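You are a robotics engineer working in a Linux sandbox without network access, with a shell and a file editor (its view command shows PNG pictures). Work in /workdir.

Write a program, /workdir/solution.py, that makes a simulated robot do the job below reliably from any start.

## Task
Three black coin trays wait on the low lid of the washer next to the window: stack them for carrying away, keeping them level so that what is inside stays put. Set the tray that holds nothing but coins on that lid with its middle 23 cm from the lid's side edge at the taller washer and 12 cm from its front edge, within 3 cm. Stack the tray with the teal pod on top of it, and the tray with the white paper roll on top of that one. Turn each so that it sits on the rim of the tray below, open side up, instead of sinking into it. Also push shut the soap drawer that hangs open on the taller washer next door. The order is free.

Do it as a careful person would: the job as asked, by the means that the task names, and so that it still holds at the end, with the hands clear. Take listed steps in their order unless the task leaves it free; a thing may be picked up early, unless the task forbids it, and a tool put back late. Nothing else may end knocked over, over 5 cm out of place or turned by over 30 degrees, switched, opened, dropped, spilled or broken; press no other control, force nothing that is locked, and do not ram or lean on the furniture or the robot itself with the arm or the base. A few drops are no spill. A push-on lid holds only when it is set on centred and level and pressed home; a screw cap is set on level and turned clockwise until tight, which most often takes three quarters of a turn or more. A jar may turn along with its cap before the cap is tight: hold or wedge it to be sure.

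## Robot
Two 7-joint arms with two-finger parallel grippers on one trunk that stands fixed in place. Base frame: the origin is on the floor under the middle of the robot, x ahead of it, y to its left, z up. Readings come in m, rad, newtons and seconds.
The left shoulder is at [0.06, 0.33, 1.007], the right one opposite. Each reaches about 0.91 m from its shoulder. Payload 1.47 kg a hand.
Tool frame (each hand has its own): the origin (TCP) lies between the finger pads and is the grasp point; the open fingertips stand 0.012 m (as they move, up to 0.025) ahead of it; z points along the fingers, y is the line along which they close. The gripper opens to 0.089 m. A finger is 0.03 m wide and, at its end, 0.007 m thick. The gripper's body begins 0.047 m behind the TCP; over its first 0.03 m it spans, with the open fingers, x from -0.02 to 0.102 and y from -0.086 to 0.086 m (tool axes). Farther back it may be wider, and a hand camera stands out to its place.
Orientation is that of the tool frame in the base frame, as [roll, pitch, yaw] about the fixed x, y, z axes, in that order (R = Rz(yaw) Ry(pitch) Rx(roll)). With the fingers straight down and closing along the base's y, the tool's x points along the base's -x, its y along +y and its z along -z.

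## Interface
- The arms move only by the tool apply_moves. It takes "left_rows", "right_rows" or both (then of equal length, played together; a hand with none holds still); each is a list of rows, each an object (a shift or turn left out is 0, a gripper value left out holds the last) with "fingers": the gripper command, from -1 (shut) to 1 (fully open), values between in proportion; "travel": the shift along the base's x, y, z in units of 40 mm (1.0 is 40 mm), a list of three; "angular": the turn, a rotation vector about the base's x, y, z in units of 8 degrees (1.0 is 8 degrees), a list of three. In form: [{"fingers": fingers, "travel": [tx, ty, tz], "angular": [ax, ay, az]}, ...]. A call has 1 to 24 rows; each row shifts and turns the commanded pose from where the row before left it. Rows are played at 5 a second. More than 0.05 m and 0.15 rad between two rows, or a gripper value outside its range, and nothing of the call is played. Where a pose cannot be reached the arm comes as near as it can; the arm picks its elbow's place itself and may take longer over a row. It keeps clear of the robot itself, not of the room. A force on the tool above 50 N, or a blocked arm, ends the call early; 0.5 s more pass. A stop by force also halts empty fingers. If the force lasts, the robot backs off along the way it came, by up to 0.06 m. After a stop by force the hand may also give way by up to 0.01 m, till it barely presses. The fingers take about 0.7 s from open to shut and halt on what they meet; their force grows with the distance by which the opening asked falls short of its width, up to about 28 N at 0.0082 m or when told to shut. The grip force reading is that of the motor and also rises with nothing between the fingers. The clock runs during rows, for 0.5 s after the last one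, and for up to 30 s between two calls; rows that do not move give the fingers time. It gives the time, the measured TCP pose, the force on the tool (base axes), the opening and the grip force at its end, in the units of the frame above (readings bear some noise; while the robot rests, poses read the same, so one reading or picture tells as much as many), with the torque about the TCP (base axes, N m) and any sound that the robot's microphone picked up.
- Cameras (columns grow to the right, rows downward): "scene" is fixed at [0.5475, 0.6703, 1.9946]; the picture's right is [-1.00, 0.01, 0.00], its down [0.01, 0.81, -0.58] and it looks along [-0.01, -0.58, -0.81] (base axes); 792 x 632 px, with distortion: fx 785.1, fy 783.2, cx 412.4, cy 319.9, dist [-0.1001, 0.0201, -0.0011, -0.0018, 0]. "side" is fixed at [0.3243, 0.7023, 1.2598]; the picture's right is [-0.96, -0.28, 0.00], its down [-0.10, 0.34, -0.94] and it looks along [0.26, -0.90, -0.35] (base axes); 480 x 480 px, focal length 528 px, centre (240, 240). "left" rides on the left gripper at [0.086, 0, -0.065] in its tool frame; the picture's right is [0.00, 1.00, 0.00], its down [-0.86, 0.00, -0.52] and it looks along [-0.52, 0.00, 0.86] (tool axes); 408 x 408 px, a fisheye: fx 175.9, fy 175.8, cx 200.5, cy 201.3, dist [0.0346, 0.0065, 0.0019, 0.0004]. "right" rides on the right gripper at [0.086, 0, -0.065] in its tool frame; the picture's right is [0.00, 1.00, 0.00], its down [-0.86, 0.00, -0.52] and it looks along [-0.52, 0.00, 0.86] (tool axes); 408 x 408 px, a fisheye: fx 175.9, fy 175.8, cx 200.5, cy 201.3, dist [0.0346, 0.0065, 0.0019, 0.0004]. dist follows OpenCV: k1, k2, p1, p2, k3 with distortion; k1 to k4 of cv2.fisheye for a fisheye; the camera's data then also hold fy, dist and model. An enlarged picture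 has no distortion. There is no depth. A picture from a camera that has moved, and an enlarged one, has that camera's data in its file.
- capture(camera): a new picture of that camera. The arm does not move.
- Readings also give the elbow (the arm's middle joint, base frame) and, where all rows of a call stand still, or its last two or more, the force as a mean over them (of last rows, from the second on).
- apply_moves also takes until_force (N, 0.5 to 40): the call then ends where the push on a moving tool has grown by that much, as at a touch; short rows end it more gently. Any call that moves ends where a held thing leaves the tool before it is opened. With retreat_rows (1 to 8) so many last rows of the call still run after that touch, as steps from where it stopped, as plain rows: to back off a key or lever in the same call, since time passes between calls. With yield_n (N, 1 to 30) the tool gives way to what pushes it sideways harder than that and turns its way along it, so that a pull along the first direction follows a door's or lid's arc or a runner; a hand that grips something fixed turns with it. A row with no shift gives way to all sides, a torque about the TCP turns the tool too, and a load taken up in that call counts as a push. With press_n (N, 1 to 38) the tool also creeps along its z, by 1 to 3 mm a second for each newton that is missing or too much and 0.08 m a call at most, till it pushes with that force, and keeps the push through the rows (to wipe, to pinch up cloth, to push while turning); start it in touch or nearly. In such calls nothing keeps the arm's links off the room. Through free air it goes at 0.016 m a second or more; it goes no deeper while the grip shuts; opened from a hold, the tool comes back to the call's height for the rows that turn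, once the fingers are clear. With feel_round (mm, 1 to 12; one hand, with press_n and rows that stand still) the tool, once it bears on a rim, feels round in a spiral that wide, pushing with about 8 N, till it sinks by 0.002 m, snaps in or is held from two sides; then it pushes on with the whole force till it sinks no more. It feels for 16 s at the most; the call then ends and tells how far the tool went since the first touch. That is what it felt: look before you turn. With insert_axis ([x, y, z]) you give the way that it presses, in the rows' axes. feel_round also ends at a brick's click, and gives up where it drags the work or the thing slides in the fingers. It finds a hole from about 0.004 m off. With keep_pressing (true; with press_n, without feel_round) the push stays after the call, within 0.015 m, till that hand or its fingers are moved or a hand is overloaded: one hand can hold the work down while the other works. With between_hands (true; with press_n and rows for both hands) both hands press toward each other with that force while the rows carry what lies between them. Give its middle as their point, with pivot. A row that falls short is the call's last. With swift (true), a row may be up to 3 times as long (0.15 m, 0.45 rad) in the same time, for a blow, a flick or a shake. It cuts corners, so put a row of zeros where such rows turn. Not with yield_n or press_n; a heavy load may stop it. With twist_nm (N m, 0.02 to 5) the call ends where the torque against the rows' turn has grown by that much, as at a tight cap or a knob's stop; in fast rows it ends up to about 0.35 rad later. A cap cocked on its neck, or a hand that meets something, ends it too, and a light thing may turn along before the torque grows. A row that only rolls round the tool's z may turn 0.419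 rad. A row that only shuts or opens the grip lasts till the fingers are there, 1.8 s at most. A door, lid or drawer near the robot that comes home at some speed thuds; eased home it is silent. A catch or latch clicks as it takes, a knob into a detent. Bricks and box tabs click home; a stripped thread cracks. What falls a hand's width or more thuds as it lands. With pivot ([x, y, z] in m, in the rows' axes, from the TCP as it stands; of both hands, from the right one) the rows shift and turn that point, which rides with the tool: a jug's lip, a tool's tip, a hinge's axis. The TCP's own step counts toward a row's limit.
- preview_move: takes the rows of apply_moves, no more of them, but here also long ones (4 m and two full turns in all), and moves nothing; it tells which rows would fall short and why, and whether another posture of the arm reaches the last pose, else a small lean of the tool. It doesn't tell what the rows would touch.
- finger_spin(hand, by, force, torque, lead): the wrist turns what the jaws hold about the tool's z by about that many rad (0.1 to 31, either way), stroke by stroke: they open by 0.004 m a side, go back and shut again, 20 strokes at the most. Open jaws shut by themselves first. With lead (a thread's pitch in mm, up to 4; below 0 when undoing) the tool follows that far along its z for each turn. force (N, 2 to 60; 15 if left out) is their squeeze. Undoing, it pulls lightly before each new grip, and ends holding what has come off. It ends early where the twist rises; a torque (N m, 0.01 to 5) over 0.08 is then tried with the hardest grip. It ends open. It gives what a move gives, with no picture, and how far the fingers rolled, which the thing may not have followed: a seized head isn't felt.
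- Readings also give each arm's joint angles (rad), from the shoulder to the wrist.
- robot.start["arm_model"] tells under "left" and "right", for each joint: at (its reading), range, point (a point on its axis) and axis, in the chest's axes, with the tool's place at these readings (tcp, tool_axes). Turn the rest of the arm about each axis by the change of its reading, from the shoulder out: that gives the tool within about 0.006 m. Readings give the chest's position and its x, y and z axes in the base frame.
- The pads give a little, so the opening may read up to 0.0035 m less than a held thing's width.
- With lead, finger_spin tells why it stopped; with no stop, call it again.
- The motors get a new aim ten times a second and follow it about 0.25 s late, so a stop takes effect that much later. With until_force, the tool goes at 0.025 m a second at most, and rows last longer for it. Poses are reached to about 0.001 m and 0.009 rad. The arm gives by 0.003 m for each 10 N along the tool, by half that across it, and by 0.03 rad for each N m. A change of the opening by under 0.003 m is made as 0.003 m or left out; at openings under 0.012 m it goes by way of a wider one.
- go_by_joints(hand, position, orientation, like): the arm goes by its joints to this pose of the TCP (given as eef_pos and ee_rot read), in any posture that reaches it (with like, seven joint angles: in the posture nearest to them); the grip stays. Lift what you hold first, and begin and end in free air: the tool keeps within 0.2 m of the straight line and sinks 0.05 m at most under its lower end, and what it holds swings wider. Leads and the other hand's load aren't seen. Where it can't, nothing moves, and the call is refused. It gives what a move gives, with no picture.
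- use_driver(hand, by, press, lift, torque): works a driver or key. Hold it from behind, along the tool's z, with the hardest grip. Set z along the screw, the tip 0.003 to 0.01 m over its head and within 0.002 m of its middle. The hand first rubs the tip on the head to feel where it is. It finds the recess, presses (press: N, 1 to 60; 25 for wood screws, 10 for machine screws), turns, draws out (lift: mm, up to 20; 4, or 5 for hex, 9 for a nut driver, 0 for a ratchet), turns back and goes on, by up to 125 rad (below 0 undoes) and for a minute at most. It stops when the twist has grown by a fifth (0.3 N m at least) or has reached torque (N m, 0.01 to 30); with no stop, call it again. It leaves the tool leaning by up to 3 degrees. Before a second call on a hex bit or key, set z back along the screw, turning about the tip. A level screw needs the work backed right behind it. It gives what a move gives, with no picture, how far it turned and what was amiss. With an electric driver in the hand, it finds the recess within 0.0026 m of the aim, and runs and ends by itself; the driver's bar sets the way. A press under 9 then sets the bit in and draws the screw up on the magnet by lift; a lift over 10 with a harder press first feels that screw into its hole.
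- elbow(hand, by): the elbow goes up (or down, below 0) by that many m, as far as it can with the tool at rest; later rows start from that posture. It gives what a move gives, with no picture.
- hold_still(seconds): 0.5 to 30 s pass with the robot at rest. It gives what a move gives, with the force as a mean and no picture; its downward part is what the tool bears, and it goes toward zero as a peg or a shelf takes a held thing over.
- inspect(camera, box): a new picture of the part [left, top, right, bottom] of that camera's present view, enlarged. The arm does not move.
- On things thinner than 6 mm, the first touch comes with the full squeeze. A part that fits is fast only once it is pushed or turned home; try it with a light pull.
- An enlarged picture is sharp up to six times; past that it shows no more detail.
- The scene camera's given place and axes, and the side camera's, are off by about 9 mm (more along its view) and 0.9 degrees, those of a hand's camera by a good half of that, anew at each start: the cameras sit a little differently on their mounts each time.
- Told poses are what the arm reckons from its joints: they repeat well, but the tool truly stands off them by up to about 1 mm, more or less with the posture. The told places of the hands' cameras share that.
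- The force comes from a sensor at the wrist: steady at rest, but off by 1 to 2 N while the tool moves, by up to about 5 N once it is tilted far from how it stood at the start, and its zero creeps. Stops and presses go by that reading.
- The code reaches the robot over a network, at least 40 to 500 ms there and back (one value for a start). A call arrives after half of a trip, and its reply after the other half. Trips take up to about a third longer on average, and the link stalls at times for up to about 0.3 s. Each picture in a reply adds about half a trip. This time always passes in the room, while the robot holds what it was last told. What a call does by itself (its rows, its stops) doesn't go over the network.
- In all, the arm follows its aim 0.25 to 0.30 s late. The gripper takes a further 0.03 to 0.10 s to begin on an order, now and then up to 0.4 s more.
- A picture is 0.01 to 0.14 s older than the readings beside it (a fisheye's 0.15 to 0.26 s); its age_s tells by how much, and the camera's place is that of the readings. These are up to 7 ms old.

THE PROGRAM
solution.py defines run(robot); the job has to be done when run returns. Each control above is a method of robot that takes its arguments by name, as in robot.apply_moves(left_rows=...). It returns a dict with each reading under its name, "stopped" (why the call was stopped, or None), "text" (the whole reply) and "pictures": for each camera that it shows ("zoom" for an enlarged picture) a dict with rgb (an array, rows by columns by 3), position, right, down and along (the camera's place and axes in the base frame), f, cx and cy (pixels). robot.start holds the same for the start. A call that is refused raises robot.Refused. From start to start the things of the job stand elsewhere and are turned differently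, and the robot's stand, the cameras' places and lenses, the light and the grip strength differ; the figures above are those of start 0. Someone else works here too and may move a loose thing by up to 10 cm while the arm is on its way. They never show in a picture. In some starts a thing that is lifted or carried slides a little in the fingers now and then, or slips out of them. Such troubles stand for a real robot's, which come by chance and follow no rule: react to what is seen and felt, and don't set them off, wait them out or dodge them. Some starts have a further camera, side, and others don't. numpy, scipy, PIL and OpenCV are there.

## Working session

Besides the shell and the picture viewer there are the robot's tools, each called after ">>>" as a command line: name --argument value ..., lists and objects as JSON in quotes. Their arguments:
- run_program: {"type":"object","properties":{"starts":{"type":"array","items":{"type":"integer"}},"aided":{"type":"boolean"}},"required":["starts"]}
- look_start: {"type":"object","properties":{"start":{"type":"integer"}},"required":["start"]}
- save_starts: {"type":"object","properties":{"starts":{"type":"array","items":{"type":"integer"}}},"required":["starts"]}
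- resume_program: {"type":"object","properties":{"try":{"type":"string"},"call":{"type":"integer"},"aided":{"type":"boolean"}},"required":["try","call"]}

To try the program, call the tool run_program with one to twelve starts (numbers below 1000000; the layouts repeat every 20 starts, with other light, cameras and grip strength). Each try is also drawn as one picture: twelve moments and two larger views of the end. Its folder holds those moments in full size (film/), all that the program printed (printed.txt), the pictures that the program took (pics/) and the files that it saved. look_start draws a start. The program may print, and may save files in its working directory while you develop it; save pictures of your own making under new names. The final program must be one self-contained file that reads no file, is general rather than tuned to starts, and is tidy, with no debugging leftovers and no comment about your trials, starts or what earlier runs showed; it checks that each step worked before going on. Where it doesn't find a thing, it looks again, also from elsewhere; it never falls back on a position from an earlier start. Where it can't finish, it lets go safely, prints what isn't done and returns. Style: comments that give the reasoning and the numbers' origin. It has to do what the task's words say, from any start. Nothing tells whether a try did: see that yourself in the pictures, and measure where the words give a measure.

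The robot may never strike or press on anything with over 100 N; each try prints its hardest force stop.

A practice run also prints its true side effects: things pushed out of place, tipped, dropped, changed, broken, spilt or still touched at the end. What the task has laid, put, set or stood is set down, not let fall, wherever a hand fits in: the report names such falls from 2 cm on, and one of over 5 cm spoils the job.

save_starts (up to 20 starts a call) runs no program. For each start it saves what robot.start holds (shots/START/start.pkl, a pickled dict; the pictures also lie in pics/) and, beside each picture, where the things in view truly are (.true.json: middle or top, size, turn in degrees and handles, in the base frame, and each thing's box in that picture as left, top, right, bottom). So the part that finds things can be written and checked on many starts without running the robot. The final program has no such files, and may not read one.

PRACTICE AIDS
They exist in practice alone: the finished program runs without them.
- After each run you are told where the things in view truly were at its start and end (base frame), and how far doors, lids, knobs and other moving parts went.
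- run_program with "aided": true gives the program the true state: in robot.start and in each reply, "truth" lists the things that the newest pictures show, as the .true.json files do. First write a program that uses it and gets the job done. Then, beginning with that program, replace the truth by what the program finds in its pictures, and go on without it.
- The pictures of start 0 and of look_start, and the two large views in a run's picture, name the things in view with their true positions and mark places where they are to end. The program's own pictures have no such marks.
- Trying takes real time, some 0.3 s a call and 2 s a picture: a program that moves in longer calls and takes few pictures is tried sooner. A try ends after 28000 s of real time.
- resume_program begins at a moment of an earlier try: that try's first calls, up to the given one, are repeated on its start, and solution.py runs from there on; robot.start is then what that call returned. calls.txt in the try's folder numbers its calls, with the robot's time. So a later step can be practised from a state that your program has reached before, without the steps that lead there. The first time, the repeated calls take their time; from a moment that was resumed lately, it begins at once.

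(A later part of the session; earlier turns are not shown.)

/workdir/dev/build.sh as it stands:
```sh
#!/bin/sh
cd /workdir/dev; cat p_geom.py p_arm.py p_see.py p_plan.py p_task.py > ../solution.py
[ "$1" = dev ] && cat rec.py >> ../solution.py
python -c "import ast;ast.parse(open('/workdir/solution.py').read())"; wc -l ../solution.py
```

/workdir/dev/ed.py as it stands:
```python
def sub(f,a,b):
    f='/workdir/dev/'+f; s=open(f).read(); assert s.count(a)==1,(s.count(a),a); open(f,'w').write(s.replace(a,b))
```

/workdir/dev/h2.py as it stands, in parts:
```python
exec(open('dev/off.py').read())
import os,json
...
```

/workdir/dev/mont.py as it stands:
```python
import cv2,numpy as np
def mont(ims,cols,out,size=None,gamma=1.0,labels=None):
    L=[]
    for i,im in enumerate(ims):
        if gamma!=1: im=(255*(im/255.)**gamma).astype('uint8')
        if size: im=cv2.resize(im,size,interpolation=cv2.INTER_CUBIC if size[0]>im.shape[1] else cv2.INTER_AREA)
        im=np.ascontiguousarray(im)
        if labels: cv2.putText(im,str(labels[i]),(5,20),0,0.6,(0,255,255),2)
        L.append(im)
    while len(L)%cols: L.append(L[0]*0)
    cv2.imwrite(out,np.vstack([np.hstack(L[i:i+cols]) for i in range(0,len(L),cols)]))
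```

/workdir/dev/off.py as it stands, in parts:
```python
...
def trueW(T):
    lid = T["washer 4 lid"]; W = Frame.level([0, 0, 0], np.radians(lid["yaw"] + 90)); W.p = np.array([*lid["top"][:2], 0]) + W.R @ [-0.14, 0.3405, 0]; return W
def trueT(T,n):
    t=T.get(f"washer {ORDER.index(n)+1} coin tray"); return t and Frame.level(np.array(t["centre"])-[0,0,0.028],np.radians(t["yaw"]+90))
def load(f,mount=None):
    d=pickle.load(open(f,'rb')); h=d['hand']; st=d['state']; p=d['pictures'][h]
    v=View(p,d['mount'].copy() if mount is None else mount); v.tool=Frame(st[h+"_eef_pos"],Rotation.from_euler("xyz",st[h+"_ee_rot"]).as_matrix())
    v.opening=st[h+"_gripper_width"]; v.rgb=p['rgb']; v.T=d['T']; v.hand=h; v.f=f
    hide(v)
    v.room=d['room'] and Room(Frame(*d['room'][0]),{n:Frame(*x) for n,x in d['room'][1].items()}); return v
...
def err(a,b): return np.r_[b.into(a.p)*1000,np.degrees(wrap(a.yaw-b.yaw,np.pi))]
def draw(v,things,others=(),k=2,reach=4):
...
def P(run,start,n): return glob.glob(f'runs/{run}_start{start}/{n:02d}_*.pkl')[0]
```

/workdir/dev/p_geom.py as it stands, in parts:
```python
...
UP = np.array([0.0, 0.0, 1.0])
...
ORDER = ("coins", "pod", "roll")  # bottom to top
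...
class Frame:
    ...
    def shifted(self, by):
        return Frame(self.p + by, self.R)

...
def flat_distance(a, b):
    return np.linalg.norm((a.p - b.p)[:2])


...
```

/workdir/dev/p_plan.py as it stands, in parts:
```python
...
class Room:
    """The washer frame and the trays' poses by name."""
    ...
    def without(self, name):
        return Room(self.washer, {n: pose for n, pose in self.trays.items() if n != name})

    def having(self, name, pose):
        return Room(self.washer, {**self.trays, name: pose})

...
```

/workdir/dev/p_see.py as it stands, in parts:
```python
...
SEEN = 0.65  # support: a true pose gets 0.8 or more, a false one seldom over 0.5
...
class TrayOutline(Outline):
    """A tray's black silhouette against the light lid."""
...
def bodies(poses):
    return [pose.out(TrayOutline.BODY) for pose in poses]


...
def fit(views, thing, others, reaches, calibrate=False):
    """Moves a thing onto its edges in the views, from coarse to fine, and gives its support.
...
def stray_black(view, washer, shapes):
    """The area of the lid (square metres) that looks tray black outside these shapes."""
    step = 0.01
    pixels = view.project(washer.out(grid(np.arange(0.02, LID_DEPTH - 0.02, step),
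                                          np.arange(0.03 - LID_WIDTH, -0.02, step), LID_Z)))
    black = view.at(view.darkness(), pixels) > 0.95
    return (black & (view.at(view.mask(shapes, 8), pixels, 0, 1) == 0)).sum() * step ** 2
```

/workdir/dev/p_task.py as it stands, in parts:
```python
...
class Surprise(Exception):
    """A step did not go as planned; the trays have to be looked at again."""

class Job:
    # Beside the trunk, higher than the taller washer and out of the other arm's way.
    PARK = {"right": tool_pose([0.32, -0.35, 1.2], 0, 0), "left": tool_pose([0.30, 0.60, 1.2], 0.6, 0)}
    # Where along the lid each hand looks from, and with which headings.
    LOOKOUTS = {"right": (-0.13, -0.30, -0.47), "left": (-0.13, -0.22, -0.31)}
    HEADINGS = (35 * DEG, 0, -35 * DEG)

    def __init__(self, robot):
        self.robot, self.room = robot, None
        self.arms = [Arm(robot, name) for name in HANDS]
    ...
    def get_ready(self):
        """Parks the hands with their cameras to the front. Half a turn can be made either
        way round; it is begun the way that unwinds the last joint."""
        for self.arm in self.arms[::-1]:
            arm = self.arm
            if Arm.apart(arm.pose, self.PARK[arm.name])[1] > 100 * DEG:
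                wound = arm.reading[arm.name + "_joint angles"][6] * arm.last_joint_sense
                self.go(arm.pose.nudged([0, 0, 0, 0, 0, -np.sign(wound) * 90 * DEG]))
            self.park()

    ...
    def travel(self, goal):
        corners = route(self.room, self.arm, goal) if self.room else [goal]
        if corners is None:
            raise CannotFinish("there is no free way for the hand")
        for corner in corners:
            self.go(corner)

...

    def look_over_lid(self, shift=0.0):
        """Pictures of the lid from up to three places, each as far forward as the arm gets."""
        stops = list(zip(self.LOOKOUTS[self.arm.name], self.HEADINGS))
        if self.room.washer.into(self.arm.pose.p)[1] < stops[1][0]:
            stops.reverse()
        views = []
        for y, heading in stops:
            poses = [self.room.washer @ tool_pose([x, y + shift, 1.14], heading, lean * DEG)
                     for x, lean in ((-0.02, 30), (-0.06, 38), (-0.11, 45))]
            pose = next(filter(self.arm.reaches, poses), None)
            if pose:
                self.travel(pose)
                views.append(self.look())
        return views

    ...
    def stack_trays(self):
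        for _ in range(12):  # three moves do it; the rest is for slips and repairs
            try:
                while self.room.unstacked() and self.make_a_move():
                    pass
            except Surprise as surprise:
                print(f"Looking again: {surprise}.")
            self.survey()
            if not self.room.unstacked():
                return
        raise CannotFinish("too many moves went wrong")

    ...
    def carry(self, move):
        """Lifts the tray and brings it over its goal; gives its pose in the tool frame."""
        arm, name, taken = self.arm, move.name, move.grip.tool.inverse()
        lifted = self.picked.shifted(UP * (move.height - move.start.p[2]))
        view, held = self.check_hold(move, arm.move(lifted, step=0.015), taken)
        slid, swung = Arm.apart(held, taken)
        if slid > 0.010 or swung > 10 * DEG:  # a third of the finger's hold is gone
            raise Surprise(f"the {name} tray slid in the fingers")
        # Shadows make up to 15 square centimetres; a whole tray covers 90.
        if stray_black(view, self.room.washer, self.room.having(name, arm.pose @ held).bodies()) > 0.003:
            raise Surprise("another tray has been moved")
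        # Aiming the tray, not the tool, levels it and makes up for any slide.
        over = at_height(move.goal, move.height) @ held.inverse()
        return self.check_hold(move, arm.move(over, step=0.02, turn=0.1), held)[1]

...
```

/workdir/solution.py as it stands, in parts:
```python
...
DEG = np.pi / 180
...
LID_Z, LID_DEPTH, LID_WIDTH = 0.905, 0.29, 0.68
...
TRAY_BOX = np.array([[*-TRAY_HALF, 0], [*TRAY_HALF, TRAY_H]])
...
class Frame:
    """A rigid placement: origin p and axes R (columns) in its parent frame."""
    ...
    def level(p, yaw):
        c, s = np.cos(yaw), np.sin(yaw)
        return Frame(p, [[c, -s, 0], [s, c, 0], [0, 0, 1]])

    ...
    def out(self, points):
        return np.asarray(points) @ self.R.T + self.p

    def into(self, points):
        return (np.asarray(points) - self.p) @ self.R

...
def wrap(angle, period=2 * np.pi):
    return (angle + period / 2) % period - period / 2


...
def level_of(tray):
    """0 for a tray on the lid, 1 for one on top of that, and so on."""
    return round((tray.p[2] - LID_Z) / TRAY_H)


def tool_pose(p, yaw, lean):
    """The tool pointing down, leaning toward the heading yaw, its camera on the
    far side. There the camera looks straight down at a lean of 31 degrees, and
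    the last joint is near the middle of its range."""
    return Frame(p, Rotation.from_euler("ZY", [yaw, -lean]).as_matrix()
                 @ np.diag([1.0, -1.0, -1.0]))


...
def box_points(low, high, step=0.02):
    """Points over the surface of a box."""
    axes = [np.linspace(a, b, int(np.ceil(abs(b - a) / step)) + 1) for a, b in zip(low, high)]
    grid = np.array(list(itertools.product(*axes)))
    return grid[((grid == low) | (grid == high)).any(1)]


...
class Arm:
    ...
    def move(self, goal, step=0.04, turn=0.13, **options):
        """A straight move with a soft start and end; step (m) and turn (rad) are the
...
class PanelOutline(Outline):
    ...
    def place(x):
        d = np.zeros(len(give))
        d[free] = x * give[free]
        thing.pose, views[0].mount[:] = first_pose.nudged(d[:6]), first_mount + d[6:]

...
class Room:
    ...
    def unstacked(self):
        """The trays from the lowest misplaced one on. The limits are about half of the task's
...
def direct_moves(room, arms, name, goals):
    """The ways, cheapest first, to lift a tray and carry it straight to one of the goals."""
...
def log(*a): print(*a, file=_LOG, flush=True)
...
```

```bash
cd /workdir && cat > dev/h3.py <<'E'
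exec(open('dev/off.py').read())
import collections
res=collections.defaultdict(list); det=collections.defaultdict(list)
rng=np.random.default_rng(0)
for d in sorted(glob.glob('runs/01[01]_start*')):
    prev=None
    for f in sorted(glob.glob(d+'/*.pkl')):
        who=f.split('/')[-1][3:-4]
        if who=='look_over_lid': prev=who; continue
        kind={'make_a_move':'after' if prev=='check_hold' else 'hover','grasp':'grasp','check_hold':'lift' if prev=='grasp' else 'over'}[who]; prev=who
        v=load(f); room=v.room
        tt={n:trueT(v.T,n) for n in ORDER}
        held=min(ORDER,key=lambda n:np.linalg.norm(tt[n].p+UP*0.04-v.tool.p))
        room=room.having(held,tt[held])
        res[kind].append(round(stray_black(v,room.washer,room.bodies())*1e4))
        if held!='coins' and kind in('hover','lift','over'):
            for r in (0.02,0.03,0.05,0.08):
                a=rng.uniform(0,6.28); sh=np.array([r*np.cos(a),r*np.sin(a),0])
                r2=Room(room.washer,{n:(p.shifted(sh) if ORDER.index(n)<ORDER.index(held) else p) for n,p in room.trays.items()})
                det[kind,r].append(round(stray_black(v,room.washer,r2.bodies())*1e4))
for k,x in res.items(): print(k,len(x),sorted(x)[-6:])
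for k,x in det.items(): print(k,np.percentile(x,[10,50,90]))
E
python dev/h3.py
```

```text
hover 66 [5, 5, 6, 8, 10, 13]
grasp 66 [1, 1, 1, 1, 1, 1]
lift 63 [0, 0, 0, 1, 1, 1]
over 60 [10, 12, 12, 12, 12, 14]
after 60 [12, 13, 13, 15, 16, 20]
('hover', 0.02) [ 0.   2.  15.6]
('hover', 0.03) [ 0.  10.  32.4]
('hover', 0.05) [ 3.4 30.  59.8]
('hover', 0.08) [ 21.6  59.  109.8]
('lift', 0.02) [0. 0. 8.]
('lift', 0.03) [ 0.   6.5 25. ]
('lift', 0.05) [ 5.6 22.  67.1]
('lift', 0.08) [ 29.6  70.  111.5]
('over', 0.02) [0. 0. 0.]
('over', 0.03) [0. 0. 0.]
('over', 0.05) [0. 0. 0.]
('over', 0.08) [0. 0. 0.]
```

```bash
cd /workdir && cat > dev/h4.py <<'E'
exec(open('dev/off.py').read())
import collections
res=collections.defaultdict(list); det=collections.defaultdict(list)
rng=np.random.default_rng(0)
for d in sorted(glob.glob('runs/01[01]_start*')):
    prev=None
    for f in sorted(glob.glob(d+'/*.pkl')):
        who=f.split('/')[-1][3:-4]
        if who=='look_over_lid': prev=who; continue
        kind={'make_a_move':'after' if prev=='check_hold' else 'hover','grasp':'grasp','check_hold':'lift' if prev=='grasp' else 'over'}[who]; prev=who
        if kind not in('hover','lift'): continue
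        v=load(f); room=v.room
        tt={n:trueT(v.T,n) for n in ORDER}
        held=min(ORDER,key=lambda n:np.linalg.norm(tt[n].p+UP*0.04-v.tool.p))
        if held=='coins': continue
        room=room.having(held,tt[held]); base=ORDER[ORDER.index(held)-1]
        t=TrayOutline(room.trays[base]); s=fit([v],t,room.without(base).bodies(),(14,7,3))
        res[kind,held].append((round(s,2),round(flat_distance(t.pose,room.trays[base])*1000,1)))
        for r in (0.02,0.03,0.05):
            a=rng.uniform(0,6.28); sh=np.array([r*np.cos(a),r*np.sin(a),0])
            r2=Room(room.washer,{n:(p.shifted(sh) if ORDER.index(n)<ORDER.index(held) else p) for n,p in room.trays.items()})
            t=TrayOutline(r2.trays[base]); s=fit([v],t,r2.without(base).bodies(),(14,7,3))
            det[kind,held,r].append(s<SEEN or flat_distance(t.pose,r2.trays[base])>0.01)
for k,x in res.items(): print(k,len(x),sorted(a for a,b in x)[:6],sorted(b for a,b in x)[-6:])
for k,x in det.items(): print(k,np.mean(x).round(2))
E
python dev/h4.py
```

```text
('hover', 'pod') 20 [np.float64(1.0), np.float64(1.0), np.float64(1.0), np.float64(1.0), np.float64(1.0), np.float64(1.0)] [np.float64(1.3), np.float64(1.5), np.float64(1.6), np.float64(1.8), np.float64(2.2), np.float64(3.0)]
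('lift', 'pod') 20 [np.float64(0.85), np.float64(0.91), np.float64(0.95), np.float64(1.0), np.float64(1.0), np.float64(1.0)] [np.float64(1.4), np.float64(1.5), np.float64(1.5), np.float64(2.1), np.float64(2.2), np.float64(3.0)]
('hover', 'roll') 23 [0, 0, 0, 0, 0, 0] [np.float64(0.0), np.float64(0.0), np.float64(0.0), np.float64(0.0), np.float64(0.0), np.float64(0.0)]
('lift', 'roll') 20 [0, np.float64(0.75), np.float64(0.84), np.float64(0.91), np.float64(0.96), np.float64(0.97)] [np.float64(5.0), np.float64(5.6), np.float64(5.7), np.float64(6.0), np.float64(6.4), np.float64(6.7)]
('hover', 'pod', 0.02) 1.0
('hover', 'pod', 0.03) 1.0
('hover', 'pod', 0.05) 1.0
('lift', 'pod', 0.02) 1.0
('lift', 'pod', 0.03) 1.0
('lift', 'pod', 0.05) 1.0
('hover', 'roll', 0.02) 1.0
('hover', 'roll', 0.03) 1.0
('hover', 'roll', 0.05) 1.0
('lift', 'roll', 0.02) 0.85
('lift', 'roll', 0.03) 0.95
('lift', 'roll', 0.05) 1.0
```

```bash
cd /workdir && cat > dev/h5.py <<'E'
exec(open('dev/off.py').read())
import collections
res=collections.defaultdict(list); det=collections.defaultdict(list)
rng=np.random.default_rng(0)
def moved(v,room,held,base):
    t=TrayOutline(room.trays[base]); s=fit([v],t,room.without(base).bodies(),(30,15,7,3))
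    return round(float(s),2),round(float(flat_distance(t.pose,room.trays[base]))*1000,1),round(stray_black(v,room.washer,room.bodies())*1e4)
for d in sorted(glob.glob('runs/01[01]_start*')):
    prev=None
    for f in sorted(glob.glob(d+'/*.pkl')):
        who=f.split('/')[-1][3:-4]
        kind='lift' if (prev,who)==('grasp','check_hold') else None; prev=who
        if not kind: continue
        v=load(f); room=v.room
        tt={n:trueT(v.T,n) for n in ORDER}
        held=min(ORDER,key=lambda n:np.linalg.norm(tt[n].p+UP*0.04-v.tool.p))
        if held=='coins': continue
        room=room.having(held,tt[held]); base=ORDER[ORDER.index(held)-1]
        res[held].append(moved(v,room,held,base))
        for r in (0.02,0.03,0.045,0.06,0.08):
            a=rng.uniform(0,6.28); sh=np.array([r*np.cos(a),r*np.sin(a),0])
            r2=Room(room.washer,{n:(p.shifted(sh) if ORDER.index(n)<ORDER.index(held) else p) for n,p in room.trays.items()})
            s,dd,st=moved(v,r2,held,base); det[held,r].append((s>SEEN and dd>12 or st>30))
for k,x in res.items(): print(k,len(x),sorted(x)[:5],sorted(x,key=lambda t:-t[1])[:5])
for k,x in det.items(): print(k,np.mean(x).round(2))
E
python dev/h5.py
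```

```text
pod 20 [(0.85, 2.1, 0), (0.91, 3.0, 0), (0.95, 2.2, 0), (1.0, 0.2, 0), (1.0, 0.3, 0)] [(0.91, 3.0, 0), (0.95, 2.2, 0), (0.85, 2.1, 0), (1.0, 1.5, 0), (1.0, 1.5, 0)]
roll 20 [(0.0, 2.6, 0), (0.75, 5.0, 0), (0.84, 6.4, 0), (0.91, 3.3, 0), (0.96, 3.4, 0)] [(1.0, 6.7, 0), (0.84, 6.4, 0), (1.0, 6.2, 0), (1.0, 5.6, 0), (0.75, 5.0, 0)]
('pod', 0.02) 1.0
('pod', 0.03) 1.0
('pod', 0.045) 0.8
('pod', 0.06) 0.9
('pod', 0.08) 0.8
('roll', 0.02) 0.7
('roll', 0.03) 0.75
('roll', 0.045) 0.85
('roll', 0.06) 0.95
('roll', 0.08) 0.95
```

```bash
cd /workdir && python - <<'E'
import sys; sys.path.insert(0,'dev')
from ed import sub
sub('p_task.py','''        # Shadows make up to 15 square centimetres; a whole tray covers 90.
        if stray_black(view, self.room.washer, self.room.having(name, arm.pose @ held).bodies()) > 0.003:
            raise Surprise("another tray has been moved")
''','''        if others_moved(view, self.room.having(name, arm.pose @ held), level_of(move.goal)):
            raise Surprise("another tray has been moved")
''')
sub('p_task.py','''class Job:
''','''def others_moved(view, room, level):
    """Whether a tray shows where none is known, or the one that is to carry this level shows
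    off its place. 30 square centimetres is a third of a tray, more than a shadow makes."""
    if stray_black(view, room.washer, room.bodies()) > 0.003:
        return True
    if level == 0:
        return False
    name = ORDER[level - 1]
    tray = TrayOutline(room.trays[name])
    return (fit([view], tray, room.without(name).bodies(), (30, 15, 7, 3)) > SEEN
            and flat_distance(tray.pose, room.trays[name]) > 0.015)


class Job:
''')
sub('p_task.py','''        for self.arm in self.arms[::-1]:
            arm = self.arm
''','''        for arm in self.arms[::-1]:
            self.arm = arm
''')
E
cat > dev/meddle.py <<'E'

# ======================= development meddling =======================
_rng = None
_done = set()
_mm, _um, _ft, _rw = Job.make_a_move, useful_moves, Job.find_trays, rough_washer
_n = {"rw": 0, "ft": 0}
def rough_washer(views):
    _n["rw"] += 1
    o = _rw(views); log("ROUGH", len(views), o and (o.p.round(3), round(np.degrees(o.yaw))))
    return None if _n["rw"] == 1 and FALLBACKS else o
def _find(j, views):
    _n["ft"] += 1
    o = _ft(j, views)
    return o and not (FALLBACKS and _n["ft"] <= 3)
Job.find_trays = _find
def _meddle(j):
    global useful_moves, _rng
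    _rng = _rng or np.random.default_rng(int(abs(j.robot.start["pictures"]["scene"]["position"][0]) * 1e5))
    stage = 3 - len(j.room.unstacked())
    if stage not in _done:
        _done.add(stage); W = j.room.washer; stale = dict(j.room.trays)
        name = str(_rng.choice([["pod", "pod", "coins"], ["pod", "coins"], ["roll", "roll", "pod"]][stage]))
        for _ in range(500):
            r, a, p = _rng.uniform(0.025, 0.10), _rng.uniform(0, 2 * np.pi), j.room.trays[name]
            if (stage, name) == (0, "pod"): r, a = _rng.uniform(0.07, 0.1), W.yaw + _rng.uniform(1.2, 1.9)
            if (stage, name) == (2, "pod"): r += 0.06
            q = Frame.level([p.p[0] + r * np.cos(a), p.p[1] + r * np.sin(a), LID_Z], p.yaw + _rng.uniform(-35, 35) * DEG)
            c = W.into(q.out(box_points(*TRAY_BOX)))
            m = c[:, 0].min() > 0.005 and c[:, 1].min() > -0.675 and next(direct_moves(j.room, j.arms[:1], name, [(q, 0)]), None)
            if m: break
        if m:
            log("MEDDLE", stage, name, W.into(q.p).round(3), round(np.degrees(wrap(q.yaw - W.yaw, np.pi))))
            print("meddle", stage, name, W.into(q.p)[:2].round(2))
            useful_moves = lambda *a: iter([m])
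            try: _mm(j)
            finally: useful_moves = _um
            j.travel(W @ tool_pose([-0.06, -0.3, 1.14], 0, 38 * DEG)); j.room.trays = stale; log("MEDDLED")
    return _mm(j)
Job.make_a_move = _meddle
FALLBACKS = True
E
dev/build.sh dev; cat dev/meddle.py >> solution.py; python -c "import ast;ast.parse(open('/workdir/solution.py').read())"
```

```text
1170 ../solution.py
```

>>> run_program --starts '[130,132,133,139]' --aided true

```text
start 130: the program ran to its end; ended at 553 s after 268 calls; force stops 0; side effects: none; picture: runs/012_start130/film.png
truly, at the start (base frame, m): washer 1 coin tray middle [0.61, -0.348, 0.933], turned -135.0 degrees; washer 4 lid top [0.41, -0.566, 0.905], turned -135.0 degrees; washer 2 coin tray middle [0.396, -0.566, 0.933], turned -135.0 degrees; washer 3 coin tray middle [0.29, -0.672, 0.933], turned -135.0 degrees; washer 3 soap drawer middle [0.575, -0.14, 0.794], slid to 0.1 (shut 0.0, open 0.15); dollar coin middle [0.378, -0.525, 0.91], turned -28.0 degrees; quarter middle [0.355, -0.547, 0.91], turned -102.0 degrees; quarter middle [0.397, -0.545, 0.91], turned 127.0 degrees; quarter middle [0.376, -0.566, 0.91], turned -115.0 degrees; detergent pod middle [0.417, -0.587, 0.92], turned -135.0 degrees; dollar coin middle [0.395, -0.587, 0.91], turned -81.0 degrees; washer 3 stop key middle [0.702, -0.086, 0.934], slid to -0.0 (shut 0.0, open 0.003); ticket roll middle [0.29, -0.672, 0.939], turned -135.0 degrees; dollar coin middle [0.272, -0.63, 0.91], turned -50.0 degrees; quarter middle [0.249, -0.653, 0.91], turned 75.0 degrees; dollar coin middle [0.591, -0.307, 0.91], turned -153.0 degrees
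truly, at the end (base frame, m): washer 1 coin tray middle [0.474, -0.474, 0.933], turned -135.0 degrees; washer 4 lid top [0.41, -0.566, 0.905], turned -135.0 degrees; washer 2 coin tray middle [0.476, -0.475, 0.989], turned -45.0 degrees; washer 3 coin tray middle [0.476, -0.473, 1.045], turned -135.0 degrees; washer 3 soap drawer middle [0.646, -0.211, 0.794], slid to -0.0 (shut 0.0, open 0.15); quarter middle [0.434, -0.455, 1.022], turned 74.0 degrees; dollar coin middle [0.458, -0.432, 1.022], turned -50.0 degrees; ticket roll middle [0.475, -0.474, 1.051], turned -136.0 degrees; quarter middle [0.454, -0.475, 1.022], turned -78.0 degrees; quarter middle [0.477, -0.453, 1.022], turned 20.0 degrees; dollar coin middle [0.435, -0.494, 0.966], turned 63.0 degrees; quarter middle [0.493, -0.515, 1.022], turned -152.0 degrees; quarter middle [0.457, -0.475, 0.966], turned -143.0 degrees; quarter middle [0.516, -0.493, 1.022], turned 76.0 degrees; detergent pod middle [0.501, -0.457, 0.976], turned -46.0 degrees; quarter middle [0.458, -0.516, 0.966], turned -12.0 degrees
truly, parts that move: washer 3 soap drawer slides from 0 (shut) to 150 (open) mm: 100 at the start, -0 to 100 on the way, -0 at the end; washer 3 stop key slides from 0 (shut) to 3 (open) mm: -0 at the start, -0 to -0 on the way, -0 at the end; washer 4 stop key slides from 0 (shut) to 3 (open) mm: -0 at the start, -0 to -0 on the way, -0 at the end; washer 4 cold key slides from 0 (shut) to 3 (open) mm: -0 at the start, -0 to -0 on the way, -0 at the end; washer 4 warm key slides from 0 (shut) to 3 (open) mm: -0 at the start, -0 to -0 on the way, -0 at the end; washer 4 hot key slides from 0 (shut) to 3 (open) mm: -0 at the start, -0 to -0 on the way, -0 at the end; washer 4 normal key slides from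 0 (shut) to 3 (open) mm: -0 at the start, -0 to -0 on the way, -0 at the end; washer 3 start key slides from 0 (shut) to 3 (open) mm: -0 at the start, -0 to -0 on the way, -0 at the end
meddle 0 pod [ 0.12 -0.25]
Looking again: another tray has been moved.
meddle 1 coins [ 0.14 -0.18]
Looking again: another tray has been moved.
meddle 2 roll [ 0.09 -0.51]
Looking again: the roll tray is not where it should be.
Done.

start 132: the program ran to its end; ended at 457 s after 283 calls; force stops 0; side effects: none; picture: runs/012_start132/film.png
truly, at the start (base frame, m): washer 1 coin tray middle [0.493, -0.456, 0.933], turned -135.0 degrees; washer 4 lid top [0.339, -0.637, 0.905], turned -135.0 degrees; washer 2 coin tray middle [0.325, -0.636, 0.933], turned -135.0 degrees; washer 3 coin tray middle [0.219, -0.742, 0.933], turned -135.0 degrees; washer 3 soap drawer middle [0.505, -0.211, 0.794], slid to 0.1 (shut 0.0, open 0.15); quarter middle [0.453, -0.437, 0.91], turned -153.0 degrees; quarter middle [0.472, -0.458, 0.91], turned 12.0 degrees; quarter middle [0.326, -0.616, 0.91], turned 127.0 degrees; quarter middle [0.284, -0.618, 0.91], turned -102.0 degrees; dollar coin middle [0.492, -0.477, 0.91], turned 59.0 degrees; quarter middle [0.347, -0.635, 0.91], turned 102.0 degrees; quarter middle [0.305, -0.637, 0.91], turned -115.0 degrees; quarter middle [0.494, -0.435, 0.91], turned 17.0 degrees; detergent pod middle [0.347, -0.658, 0.92], turned -135.0 degrees; quarter middle [0.514, -0.455, 0.91], turned -125.0 degrees; dollar coin middle [0.324, -0.657, 0.91], turned -81.0 degrees
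truly, at the end (base frame, m): washer 1 coin tray middle [0.402, -0.544, 0.933], turned -135.0 degrees; washer 4 lid top [0.339, -0.637, 0.905], turned -135.0 degrees; washer 2 coin tray middle [0.404, -0.544, 0.989], turned -45.0 degrees; washer 3 coin tray middle [0.403, -0.542, 1.045], turned -135.0 degrees; washer 3 soap drawer middle [0.575, -0.282, 0.794], slid to -0.0 (shut 0.0, open 0.15); quarter middle [0.361, -0.524, 1.022], turned 74.0 degrees; ticket roll middle [0.402, -0.542, 1.051], turned -135.0 degrees; quarter middle [0.443, -0.561, 1.022], turned 76.0 degrees; quarter middle [0.405, -0.524, 0.966], turned -169.0 degrees; detergent pod middle [0.429, -0.525, 0.976], turned -46.0 degrees; quarter middle [0.42, -0.584, 1.022], turned -151.0 degrees; dollar coin middle [0.383, -0.503, 0.91], turned -154.0 degrees; quarter middle [0.362, -0.524, 0.91], turned -153.0 degrees; washer 4 cold key middle [0.598, -0.606, 0.996], slid to -0.0 (shut 0.0, open 0.003); washer 4 warm key middle [0.622, -0.582, 0.996], slid to -0.0 (shut 0.0, open 0.003); washer 4 hot key middle [0.646, -0.558, 0.996], slid to -0.0 (shut 0.0, open 0.003)
truly, parts that move: washer 3 soap drawer slides from 0 (shut) to 150 (open) mm: 100 at the start, -0 to 100 on the way, -0 at the end; washer 4 cold key slides from 0 (shut) to 3 (open) mm: -0 at the start, -0 to -0 on the way, -0 at the end; washer 4 warm key slides from 0 (shut) to 3 (open) mm: -0 at the start, -0 to -0 on the way, -0 at the end; washer 4 hot key slides from 0 (shut) to 3 (open) mm: -0 at the start, -0 to -0 on the way, -0 at the end; washer 4 soap drawer slides from 0 (shut) to 150 (open) mm: 0 at the start, 0 to 0 on the way, 0 at the end; washer 4 stop key slides from 0 (shut) to 3 (open) mm: -0 at the start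, -0 to -0 on the way, -0 at the end; washer 4 start key slides from 0 (shut) to 3 (open) mm: -0 at the start, -0 to -0 on the way, -0 at the end; washer 3 stop key slides from 0 (shut) to 3 (open) mm: -0 at the start, -0 to -0 on the way, -0 at the end
meddle 0 coins [ 0.14 -0.14]
Looking again: the coins tray is not where it should be.
meddle 1 coins [ 0.19 -0.23]
Looking again: another tray has been moved.
meddle 2 pod [ 0.15 -0.09]
Looking again: the roll tray did not touch down where it should.
Done.

start 133: the program ran to its end; ended at 467 s after 291 calls; force stops 0; side effects: none; picture: runs/012_start133/film.png
truly, at the start (base frame, m): washer 1 coin tray middle [0.675, 0.047, 0.933], turned -90.0 degrees; washer 4 lid top [0.69, -0.211, 0.905], turned -90.0 degrees; washer 2 coin tray middle [0.68, -0.22, 0.933], turned -90.0 degrees; washer 3 coin tray middle [0.68, -0.37, 0.933], turned -90.0 degrees; washer 3 soap drawer middle [0.506, 0.207, 0.794], slid to 0.1 (shut 0.0, open 0.15); washer 3 stop key middle [0.557, 0.335, 0.934], slid to -0.0 (shut 0.0, open 0.003); quarter middle [0.633, 0.032, 0.91], turned -108.0 degrees; washer 3 start key middle [0.557, 0.385, 0.934], slid to -0.0 (shut 0.0, open 0.003); quarter middle [0.661, 0.031, 0.91], turned 57.0 degrees; quarter middle [0.666, -0.235, 0.91], turned -70.0 degrees; dollar coin middle [0.689, 0.031, 0.91], turned 104.0 degrees; dollar coin middle [0.694, -0.236, 0.91], turned -36.0 degrees; detergent pod middle [0.71, -0.22, 0.92], turned -90.0 degrees; ticket roll middle [0.68, -0.37, 0.939], turned -90.0 degrees
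truly, at the end (base frame, m): washer 1 coin tray middle [0.673, -0.102, 0.933], turned -91.0 degrees; washer 4 lid top [0.69, -0.211, 0.905], turned -90.0 degrees; washer 2 coin tray middle [0.674, -0.103, 0.989], turned -1.0 degrees; washer 3 coin tray middle [0.674, -0.103, 1.045], turned -91.0 degrees; washer 3 soap drawer middle [0.606, 0.207, 0.794], slid to -0.0 (shut 0.0, open 0.15); washer 3 hot key middle [0.561, 0.612, 0.959], slid to -0.0 (shut 0.0, open 0.003); washer 3 warm key middle [0.561, 0.578, 0.959], slid to -0.0 (shut 0.0, open 0.003); washer 3 cold key middle [0.561, 0.544, 0.959], slid to -0.0 (shut 0.0, open 0.003); washer 3 normal key middle [0.556, 0.612, 0.927], slid to -0.0 (shut 0.0, open 0.003); washer 3 gentle key middle [0.556, 0.578, 0.927], slid to -0.0 (shut 0.0, open 0.003); washer 3 quick key middle [0.556, 0.544, 0.927], slid to -0.0 (shut 0.0, open 0.003); washer 3 rinse key middle [0.556, 0.51, 0.927], slid to -0.0 (shut 0.0, open 0.003); washer 3 vault lock middle [0.59, 0.725, 0.93], turned to 0.0 degrees (shut 0.0, open 90.0); washer 3 start key middle [0.557, 0.385, 0.934], slid to -0.0 (shut 0.0, open 0.003)
truly, parts that move: washer 3 soap drawer slides from 0 (shut) to 150 (open) mm: 100 at the start, 0 to 100 on the way, -0 at the end; washer 3 stop key slides from 0 (shut) to 3 (open) mm: -0 at the start, -0 to -0 on the way, -0 at the end; washer 3 start key slides from 0 (shut) to 3 (open) mm: -0 at the start, -0 to -0 on the way, -0 at the end; washer 3 hot key slides from 0 (shut) to 3 (open) mm: -0 at the start, -0 to -0 on the way, -0 at the end; washer 3 warm key slides from 0 (shut) to 3 (open) mm: -0 at the start, -0 to -0 on the way, -0 at the end; washer 3 cold key slides from 0 (shut) to 3 (open) mm: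 -0 at the start, -0 to -0 on the way, -0 at the end; washer 3 normal key slides from 0 (shut) to 3 (open) mm: -0 at the start, -0 to -0 on the way, -0 at the end; washer 3 gentle key slides from 0 (shut) to 3 (open) mm: -0 at the start, -0 to -0 on the way, -0 at the end
meddle 0 pod [ 0.11 -0.27]
Looking again: another tray has been moved.
meddle 1 pod [ 0.13 -0.37]
Looking again: the pod tray is not where it should be.
Looking again: the pod tray is not where it should be.
Looking again: the pod tray is not where it should be.
Looking again: the pod tray is not where it should be.
Looking again: the pod tray is not where it should be.
Looking again: the pod tray is not where it should be.
meddle 2 roll [ 0.19 -0.51]
Looking again: the roll tray is not where it should be.
Done.

start 139: the program ran to its end; ended at 32 s after 13 calls; force stops 0; side effects: none; picture: runs/012_start139/film.png
truly, at the start (base frame, m): washer 1 coin tray middle [0.749, 0.174, 0.933], turned -90.0 degrees; washer 4 lid top [0.74, -0.111, 0.905], turned -90.0 degrees; washer 2 coin tray middle [0.73, -0.12, 0.933], turned -90.0 degrees; washer 3 coin tray middle [0.73, -0.27, 0.933], turned -90.0 degrees; washer 3 soap drawer middle [0.556, 0.307, 0.794], slid to 0.1 (shut 0.0, open 0.15); quarter middle [0.688, -0.136, 0.91], turned -57.0 degrees; dollar coin middle [0.688, -0.104, 0.91], turned 17.0 degrees; dollar coin middle [0.688, -0.254, 0.91], turned -5.0 degrees; quarter middle [0.716, -0.135, 0.91], turned -70.0 degrees; quarter middle [0.716, -0.105, 0.91], turned 172.0 degrees; quarter middle [0.688, -0.286, 0.91], turned 120.0 degrees; ticket roll middle [0.73, -0.27, 0.939], turned -90.0 degrees
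truly, at the end (base frame, m): washer 1 coin tray middle [0.749, 0.174, 0.933], turned -90.0 degrees; washer 4 lid top [0.74, -0.111, 0.905], turned -90.0 degrees; washer 2 coin tray middle [0.73, -0.12, 0.933], turned -90.0 degrees; washer 3 coin tray middle [0.73, -0.27, 0.933], turned -90.0 degrees; washer 3 soap drawer middle [0.556, 0.307, 0.794], slid to 0.1 (shut 0.0, open 0.15); sliding window middle [0.214, -0.62, 1.423], slid to 0.0 (shut 0.0, open 0.55); washer 3 cold key middle [0.611, 0.644, 0.959], slid to -0.0 (shut 0.0, open 0.003); washer 3 warm key middle [0.611, 0.678, 0.959], slid to -0.0 (shut 0.0, open 0.003); washer 3 hot key middle [0.611, 0.712, 0.959], slid to -0.0 (shut 0.0, open 0.003); washer 3 rinse key middle [0.606, 0.61, 0.927], slid to -0.0 (shut 0.0, open 0.003); washer 3 quick key middle [0.606, 0.644, 0.927], slid to -0.0 (shut 0.0, open 0.003); washer 3 gentle key middle [0.606, 0.678, 0.927], slid to -0.0 (shut 0.0, open 0.003); washer 3 start key middle [0.607, 0.485, 0.934], slid to -0.0 (shut 0.0, open 0.003); washer 3 normal key middle [0.606, 0.712, 0.927], slid to -0.0 (shut 0.0, open 0.003); washer 3 stop key middle [0.607, 0.435, 0.934], slid to -0.0 (shut 0.0, open 0.003)
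truly, parts that move: washer 3 soap drawer slides from 0 (shut) to 150 (open) mm: 100 at the start, 100 to 100 on the way, 100 at the end; washer 3 cold key slides from 0 (shut) to 3 (open) mm: -0 at the start, -0 to -0 on the way, -0 at the end; washer 3 warm key slides from 0 (shut) to 3 (open) mm: -0 at the start, -0 to -0 on the way, -0 at the end; washer 3 hot key slides from 0 (shut) to 3 (open) mm: -0 at the start, -0 to -0 on the way, -0 at the end; washer 3 rinse key slides from 0 (shut) to 3 (open) mm: -0 at the start, -0 to -0 on the way, -0 at the end; washer 3 quick key slides from 0 (shut) to 3 (open) mm: -0 at the start, -0 to -0 on the way, -0 at the end; washer 3 gentle key slides from 0 (shut) to 3 (open) mm: -0 at the start, -0 to -0 on the way, -0 at the end; washer 3 start key slides from 0 (shut) to 3 (open) mm: -0 at the start, -0 to -0 on the way, -0 at the end
Stopped: the arm was stopped: stopped in row 6 (right hand): the arm was blocked; the commanded pose is now the measured one.
Not done: shutting the soap drawer and stacking the trays
```

```bash
cd /workdir && cut -c1-200 runs/012_start139/log.txt; grep -v -E "^  #|preview" runs/012_start133/log.txt | cut -c1-330 | sed -n '/MEDDLE 1/,/MEDDLE 2/p' | grep -v look_over | head -30; grep ROUGH runs/012*/log.txt
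```

```text
  #1 t4 l n16 f W[0.3511 0.1729 1.2312] F[0.0, -0.1, -0.1] w0.0887  
  #2 t9 l n21 f W[0.3006 0.5997 1.2002] F[-0.1, -0.3, 0.1] w0.0887  
  #3 t13 r n16 f W[ 0.3667 -0.1382  1.1673] F[0.0, 0.0, 0.2] w0.0887  
  #4 t17 r n16 f W[ 0.3198 -0.3499  1.1996] F[0.0, 0.2, 0.2] w0.0887  
ROUGH 4 (array([0.6 , 0.21, 0.  ]), 0)
  #5 t19 r n4 f W[ 0.3198 -0.35    1.2007] F[0.1, 0.4, 0.2] w0.0887  
  PIC 01_find_washer
  #7 t24 r n15 f W[ 0.3202 -0.3495  1.1994] F[2.2, -0.7, -0.9] w0.0887  
  PIC 02_look_around
  #9 t26 r n7 f W[ 0.3205 -0.3505  1.1994] F[2.7, -0.5, -0.4] w0.0887  
  PIC 03_look_around
  #11 t29 r n7 f W[ 0.3194 -0.3501  1.2002] F[2.7, -0.3, 0.5] w0.0887  
  PIC 04_look_around
  #13 t32 r n7 f W[ 0.3208 -0.3502  1.1997] F[2.0, 0.1, 1.1] w0.0887 stopped in row 6 (right hand): the arm was blocked; the commanded pose 
MEDDLE 1 pod [ 0.129 -0.373  0.905] 22
  PIC 43_make_a_move
STANDS sup [1.0] pod err [ 0.7 -0.6  0. ] 0.1 tilt 0.0/0
MOVE pod right [ 0.  0. 38.] h0 l25 -> [ 0.129 -0.373  0.905] 22 cost 0.1
  PIC 44_grasp
!! confirm Surprise('the pod tray is not where it should be') sup [0.58]
!! make_a_move Surprise('the pod tray is not where it should be') sup []
TRAYS True sup [0.94, 0.97, 0.86, 0.94, 0.97, 0.86, 0.3, 0.1, 0.3, 0.18, 0.16, 0.2, 0.57, 0.35, 0.6, 0.41, 0.0, 0.21] ['pod err [ 0.5 -1.2  0. ] -0.0 tilt 0.0/0', 'coins err [ 1.  -0.3  0. ] 0.1 tilt 0.0/0', 'roll err [ 0.5 -0.3  0. ] -0.2 tilt 0.0/0'] [([0.101, -0.35, 0.905], 45), ([0.123, -0.231, 0.905], -1), ([0.129, -0.499, 
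  PIC 48_make_a_move
STANDS sup [1.0] pod err [ 0.5 -0.8  0. ] -0.5 tilt 0.0/0
MOVE pod right [ 0.  0. 38.] h0 l25 -> [ 0.123 -0.231  0.961] 89 cost 0.2
  PIC 49_grasp
!! confirm Surprise('the pod tray is not where it should be') sup [0.56]
!! make_a_move Surprise('the pod tray is not where it should be') sup []
TRAYS True sup [0.97, 0.92, 0.83, 0.97, 0.92, 0.83, 0.34, 0.07, 0.3, 0.11, 0.18, 0.26, 0.57, 0.38, 0.39, 0.41, 0.09, 0.23] ['pod err [ 0.3 -1.2  0. ] 0.1 tilt 0.0/0', 'coins err [ 1.1 -0.5  0. ] -0.2 tilt 0.0/0', 'roll err [ 0.4 -0.5  0. ] -0.2 tilt 0.0/0'] [([0.101, -0.35, 0.905], 45), ([0.123, -0.231, 0.905], -1), ([0.129, -0.
  PIC 53_make_a_move
STANDS sup [1.0] pod err [ 0.7 -0.7  0. ] -0.4 tilt 0.0/0
MOVE pod right [ 0.  0. 38.] h0 l25 -> [ 0.123 -0.231  0.961] 89 cost 0.2
  PIC 54_grasp
!! confirm Surprise('the pod tray is not where it should be') sup [0.53]
!! make_a_move Surprise('the pod tray is not where it should be') sup []
TRAYS True sup [0.99, 0.91, 0.84, 0.91, 0.99, 0.84, 0.22, 0.07, 0.34, 0.26, 0.19, 0.18, 0.58, 0.33, 0.39, 0.35, 0.1, 0.19] ['pod err [ 0.5 -1.5  0. ] 0.3 tilt 0.0/0', 'coins err [ 1.3 -0.7  0. ] -0.1 tilt 0.0/0', 'roll err [ 0.7 -0.5  0. ] -0.2 tilt 0.0/0'] [([0.101, -0.35, 0.905], 45), ([0.123, -0.231, 0.905], -1), ([0.13, -0.4
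  PIC 58_make_a_move
STANDS sup [1.0] pod err [ 0.6 -0.7  0. ] 0.1 tilt 0.0/0
MOVE pod right [ 0.  0. 38.] h0 l25 -> [ 0.123 -0.231  0.961] 89 cost 0.2
  PIC 59_grasp
!! confirm Surprise('the pod tray is not where it should be') sup [0.56]
!! make_a_move Surprise('the pod tray is not where it should be') sup []
TRAYS True sup [0.97, 0.91, 0.87, 0.91, 0.97, 0.87, 0.31, 0.07, 0.37, 0.3, 0.21, 0.09, 0.57, 0.32, 0.86, 0.41, 0.33, 0.22] ['pod err [ 0.2 -1.2  0. ] 0.4 tilt 0.0/0', 'coins err [ 1.  -0.1  0. ] -0.3 tilt 0.0/0', 'roll err [ 0.4 -0.6  0. ] -0.3 tilt 0.0/0'] [([0.101, -0.35, 0.905], 45), ([0.123, -0.231, 0.905], -1), ([0.129, -0.
  PIC 63_make_a_move
runs/012_start130/log.txt:ROUGH 4 (array([ 0.54, -0.22,  0.  ]), -45)
runs/012_start130/log.txt:ROUGH 6 (array([ 0.55, -0.22,  0.  ]), -45)
runs/012_start132/log.txt:ROUGH 4 (array([ 0.48, -0.3 ,  0.  ]), -45)
runs/012_start132/log.txt:ROUGH 6 (array([ 0.48, -0.29,  0.  ]), -45)
runs/012_start133/log.txt:ROUGH 4 (array([0.54, 0.13, 0.  ]), -2)
runs/012_start133/log.txt:ROUGH 6 (array([0.54, 0.13, 0.  ]), -2)
runs/012_start139/log.txt:ROUGH 4 (array([0.6 , 0.21, 0.  ]), 0)
```

View /workdir/runs/012_start139/film.png

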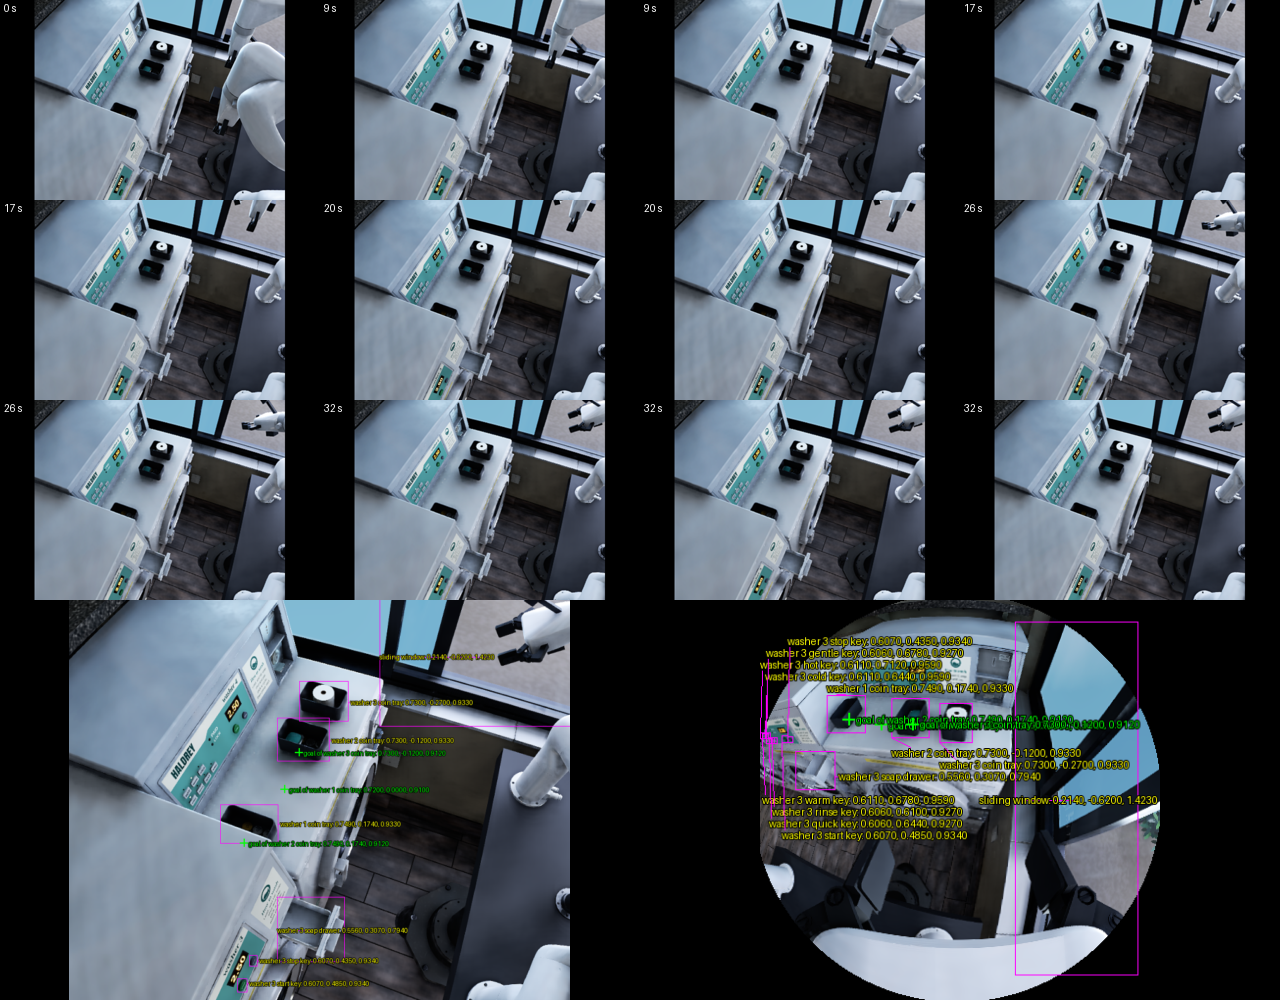

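```bash
cd /workdir && tail -3 runs/012_start139/calls.txt | cut -c1-300; cat > dev/h6.py <<'E'
exec(open('dev/off.py').read())
for f in sorted(glob.glob('runs/012_start139/*.pkl')):
    d=pickle.load(open(f,'rb')); st=d['state']; print(f[-22:],st['right_elbow'],st['right_joint angles'])
for d in sorted(glob.glob('runs/01[01]_start*')):
    out=[]
    for f in sorted(glob.glob(d+'/*.pkl')):
        p=pickle.load(open(f,'rb')); W=trueW(p['T']); out.append((W.into(p['state']['right_elbow'])[1].round(3),f.split('/')[-1][:12]))
    print(d[5:],W.p[:2].round(2),round(np.degrees(W.yaw)),min(out))
E
python dev/h6.py; python - <<'E'
import pickle
s=pickle.load(open('/workdir/shots/19/start.pkl','rb')); m=s['arm_model']['right']
import numpy as np
print(np.round(m['point'],3).tolist()); print(np.round(m['range'],2).tolist()); print(s['right_elbow'],s['right_joint angles'])
E
```

```text
11 29.1 s apply_moves
12 29.4 s capture
13 32.1 s apply_moves
139/01_find_washer.pkl [-0.0602, -0.3761, 1.2749] [0.288, -0.62, -0.192, 1.888, -0.124, 1.866, 0.094]
139/02_look_around.pkl [-0.1691, -0.2751, 1.1891] [-0.141, -1.073, 0.44, 2.417, -0.506, 1.361, 1.208]
139/03_look_around.pkl [-0.202, -0.3521, 1.1461] [0.12, -1.258, 0.192, 2.573, -0.532, 1.178, 0.904]
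139/04_look_around.pkl [-0.2021, -0.439, 1.096] [0.38, -1.443, -0.082, 2.655, -0.557, 1.086, 0.545]
010_start101 [0.55 0.18] 0 (np.float64(-0.622), '21_look_over')
010_start107 [0.55 0.13] 0 (np.float64(-0.499), '15_grasp.pkl')
010_start111 [0.55 0.13] 0 (np.float64(-0.535), '15_grasp.pkl')
010_start113 [0.55 0.13] 0 (np.float64(-0.541), '15_grasp.pkl')
010_start114 [0.55 0.13] 0 (np.float64(-0.554), '15_grasp.pkl')
010_start115 [ 0.48 -0.3 ] -45 (np.float64(-0.612), '14_make_a_mo')
010_start116 [0.6  0.23] 0 (np.float64(-0.594), '15_grasp.pkl')
010_start118 [0.6  0.23] 0 (np.float64(-0.592), '15_grasp.pkl')
011_start120 [0.6  0.13] 0 (np.float64(-0.508), '15_grasp.pkl')
011_start121 [0.55 0.18] 0 (np.float64(-0.525), '13_make_a_mo')
011_start122 [0.55 0.18] 0 (np.float64(-0.623), '21_look_over')
011_start123 [0.6  0.23] 0 (np.float64(-0.582), '20_grasp.pkl')
011_start124 [ 0.55 -0.23] -45 (np.float64(-0.504), '19_look_over')
011_start125 [0.55 0.18] 0 (np.float64(-0.622), '26_look_over')
011_start126 [ 0.52 -0.26] -45 (np.float64(-0.497), '19_look_over')
011_start127 [0.55 0.13] 0 (np.float64(-0.551), '15_grasp.pkl')
011_start128 [0.55 0.23] 0 (np.float64(-0.597), '15_grasp.pkl')
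011_start129 [ 0.52 -0.26] -45 (np.float64(-0.531), '01_look_over')
011_start130 [ 0.55 -0.23] -45 (np.float64(-0.504), '01_look_over')
011_start131 [0.55 0.13] 0 (np.float64(-0.576), '21_look_over')
[[0.06, -0.33, 0.0], [0.06, -0.33, 0.0], [0.01, -0.424, 0.273], [0.049, -0.393, 0.291], [0.307, -0.19, 0.415], [0.307, -0.19, 0.415], [0.365, -0.141, 0.318]]
[[-3.05, 3.05], [-2.02, 2.06], [-3.05, 3.05], [-0.05, 3.16], [-3.05, 3.05], [-1.66, 3.11], [-3.05, 3.05]]
[0.0489, -0.3929, 1.2981] [1.086, -0.372, -0.389, 1.773, -0.14, 1.714, -2.442]
```

```bash
cd /workdir && cat > dev/h1.py <<'E'
exec(open('dev/off.py').read())
ims=[]
for n in (48,49):
    v=load(P('012',133,n)); tr=TrayOutline(v.room.trays['pod']); o=v.room.without('pod').bodies()
    print(fit([v],tr,o,(14,7,3)),err(tr.pose,trueT(v.T,'pod')))
    ims+=[draw(v,[tr],o,reach=7)[60:700,100:716]]
cv2.imwrite('dev/m0.png',np.hstack(ims))
E
python dev/h1.py
```

```text
1.0 [ 0.54022474 -0.79266796  0.         -0.4623591 ]
0.5555555555555556 [ 0.75845511 -0.60523905  0.         -0.66019579]
```

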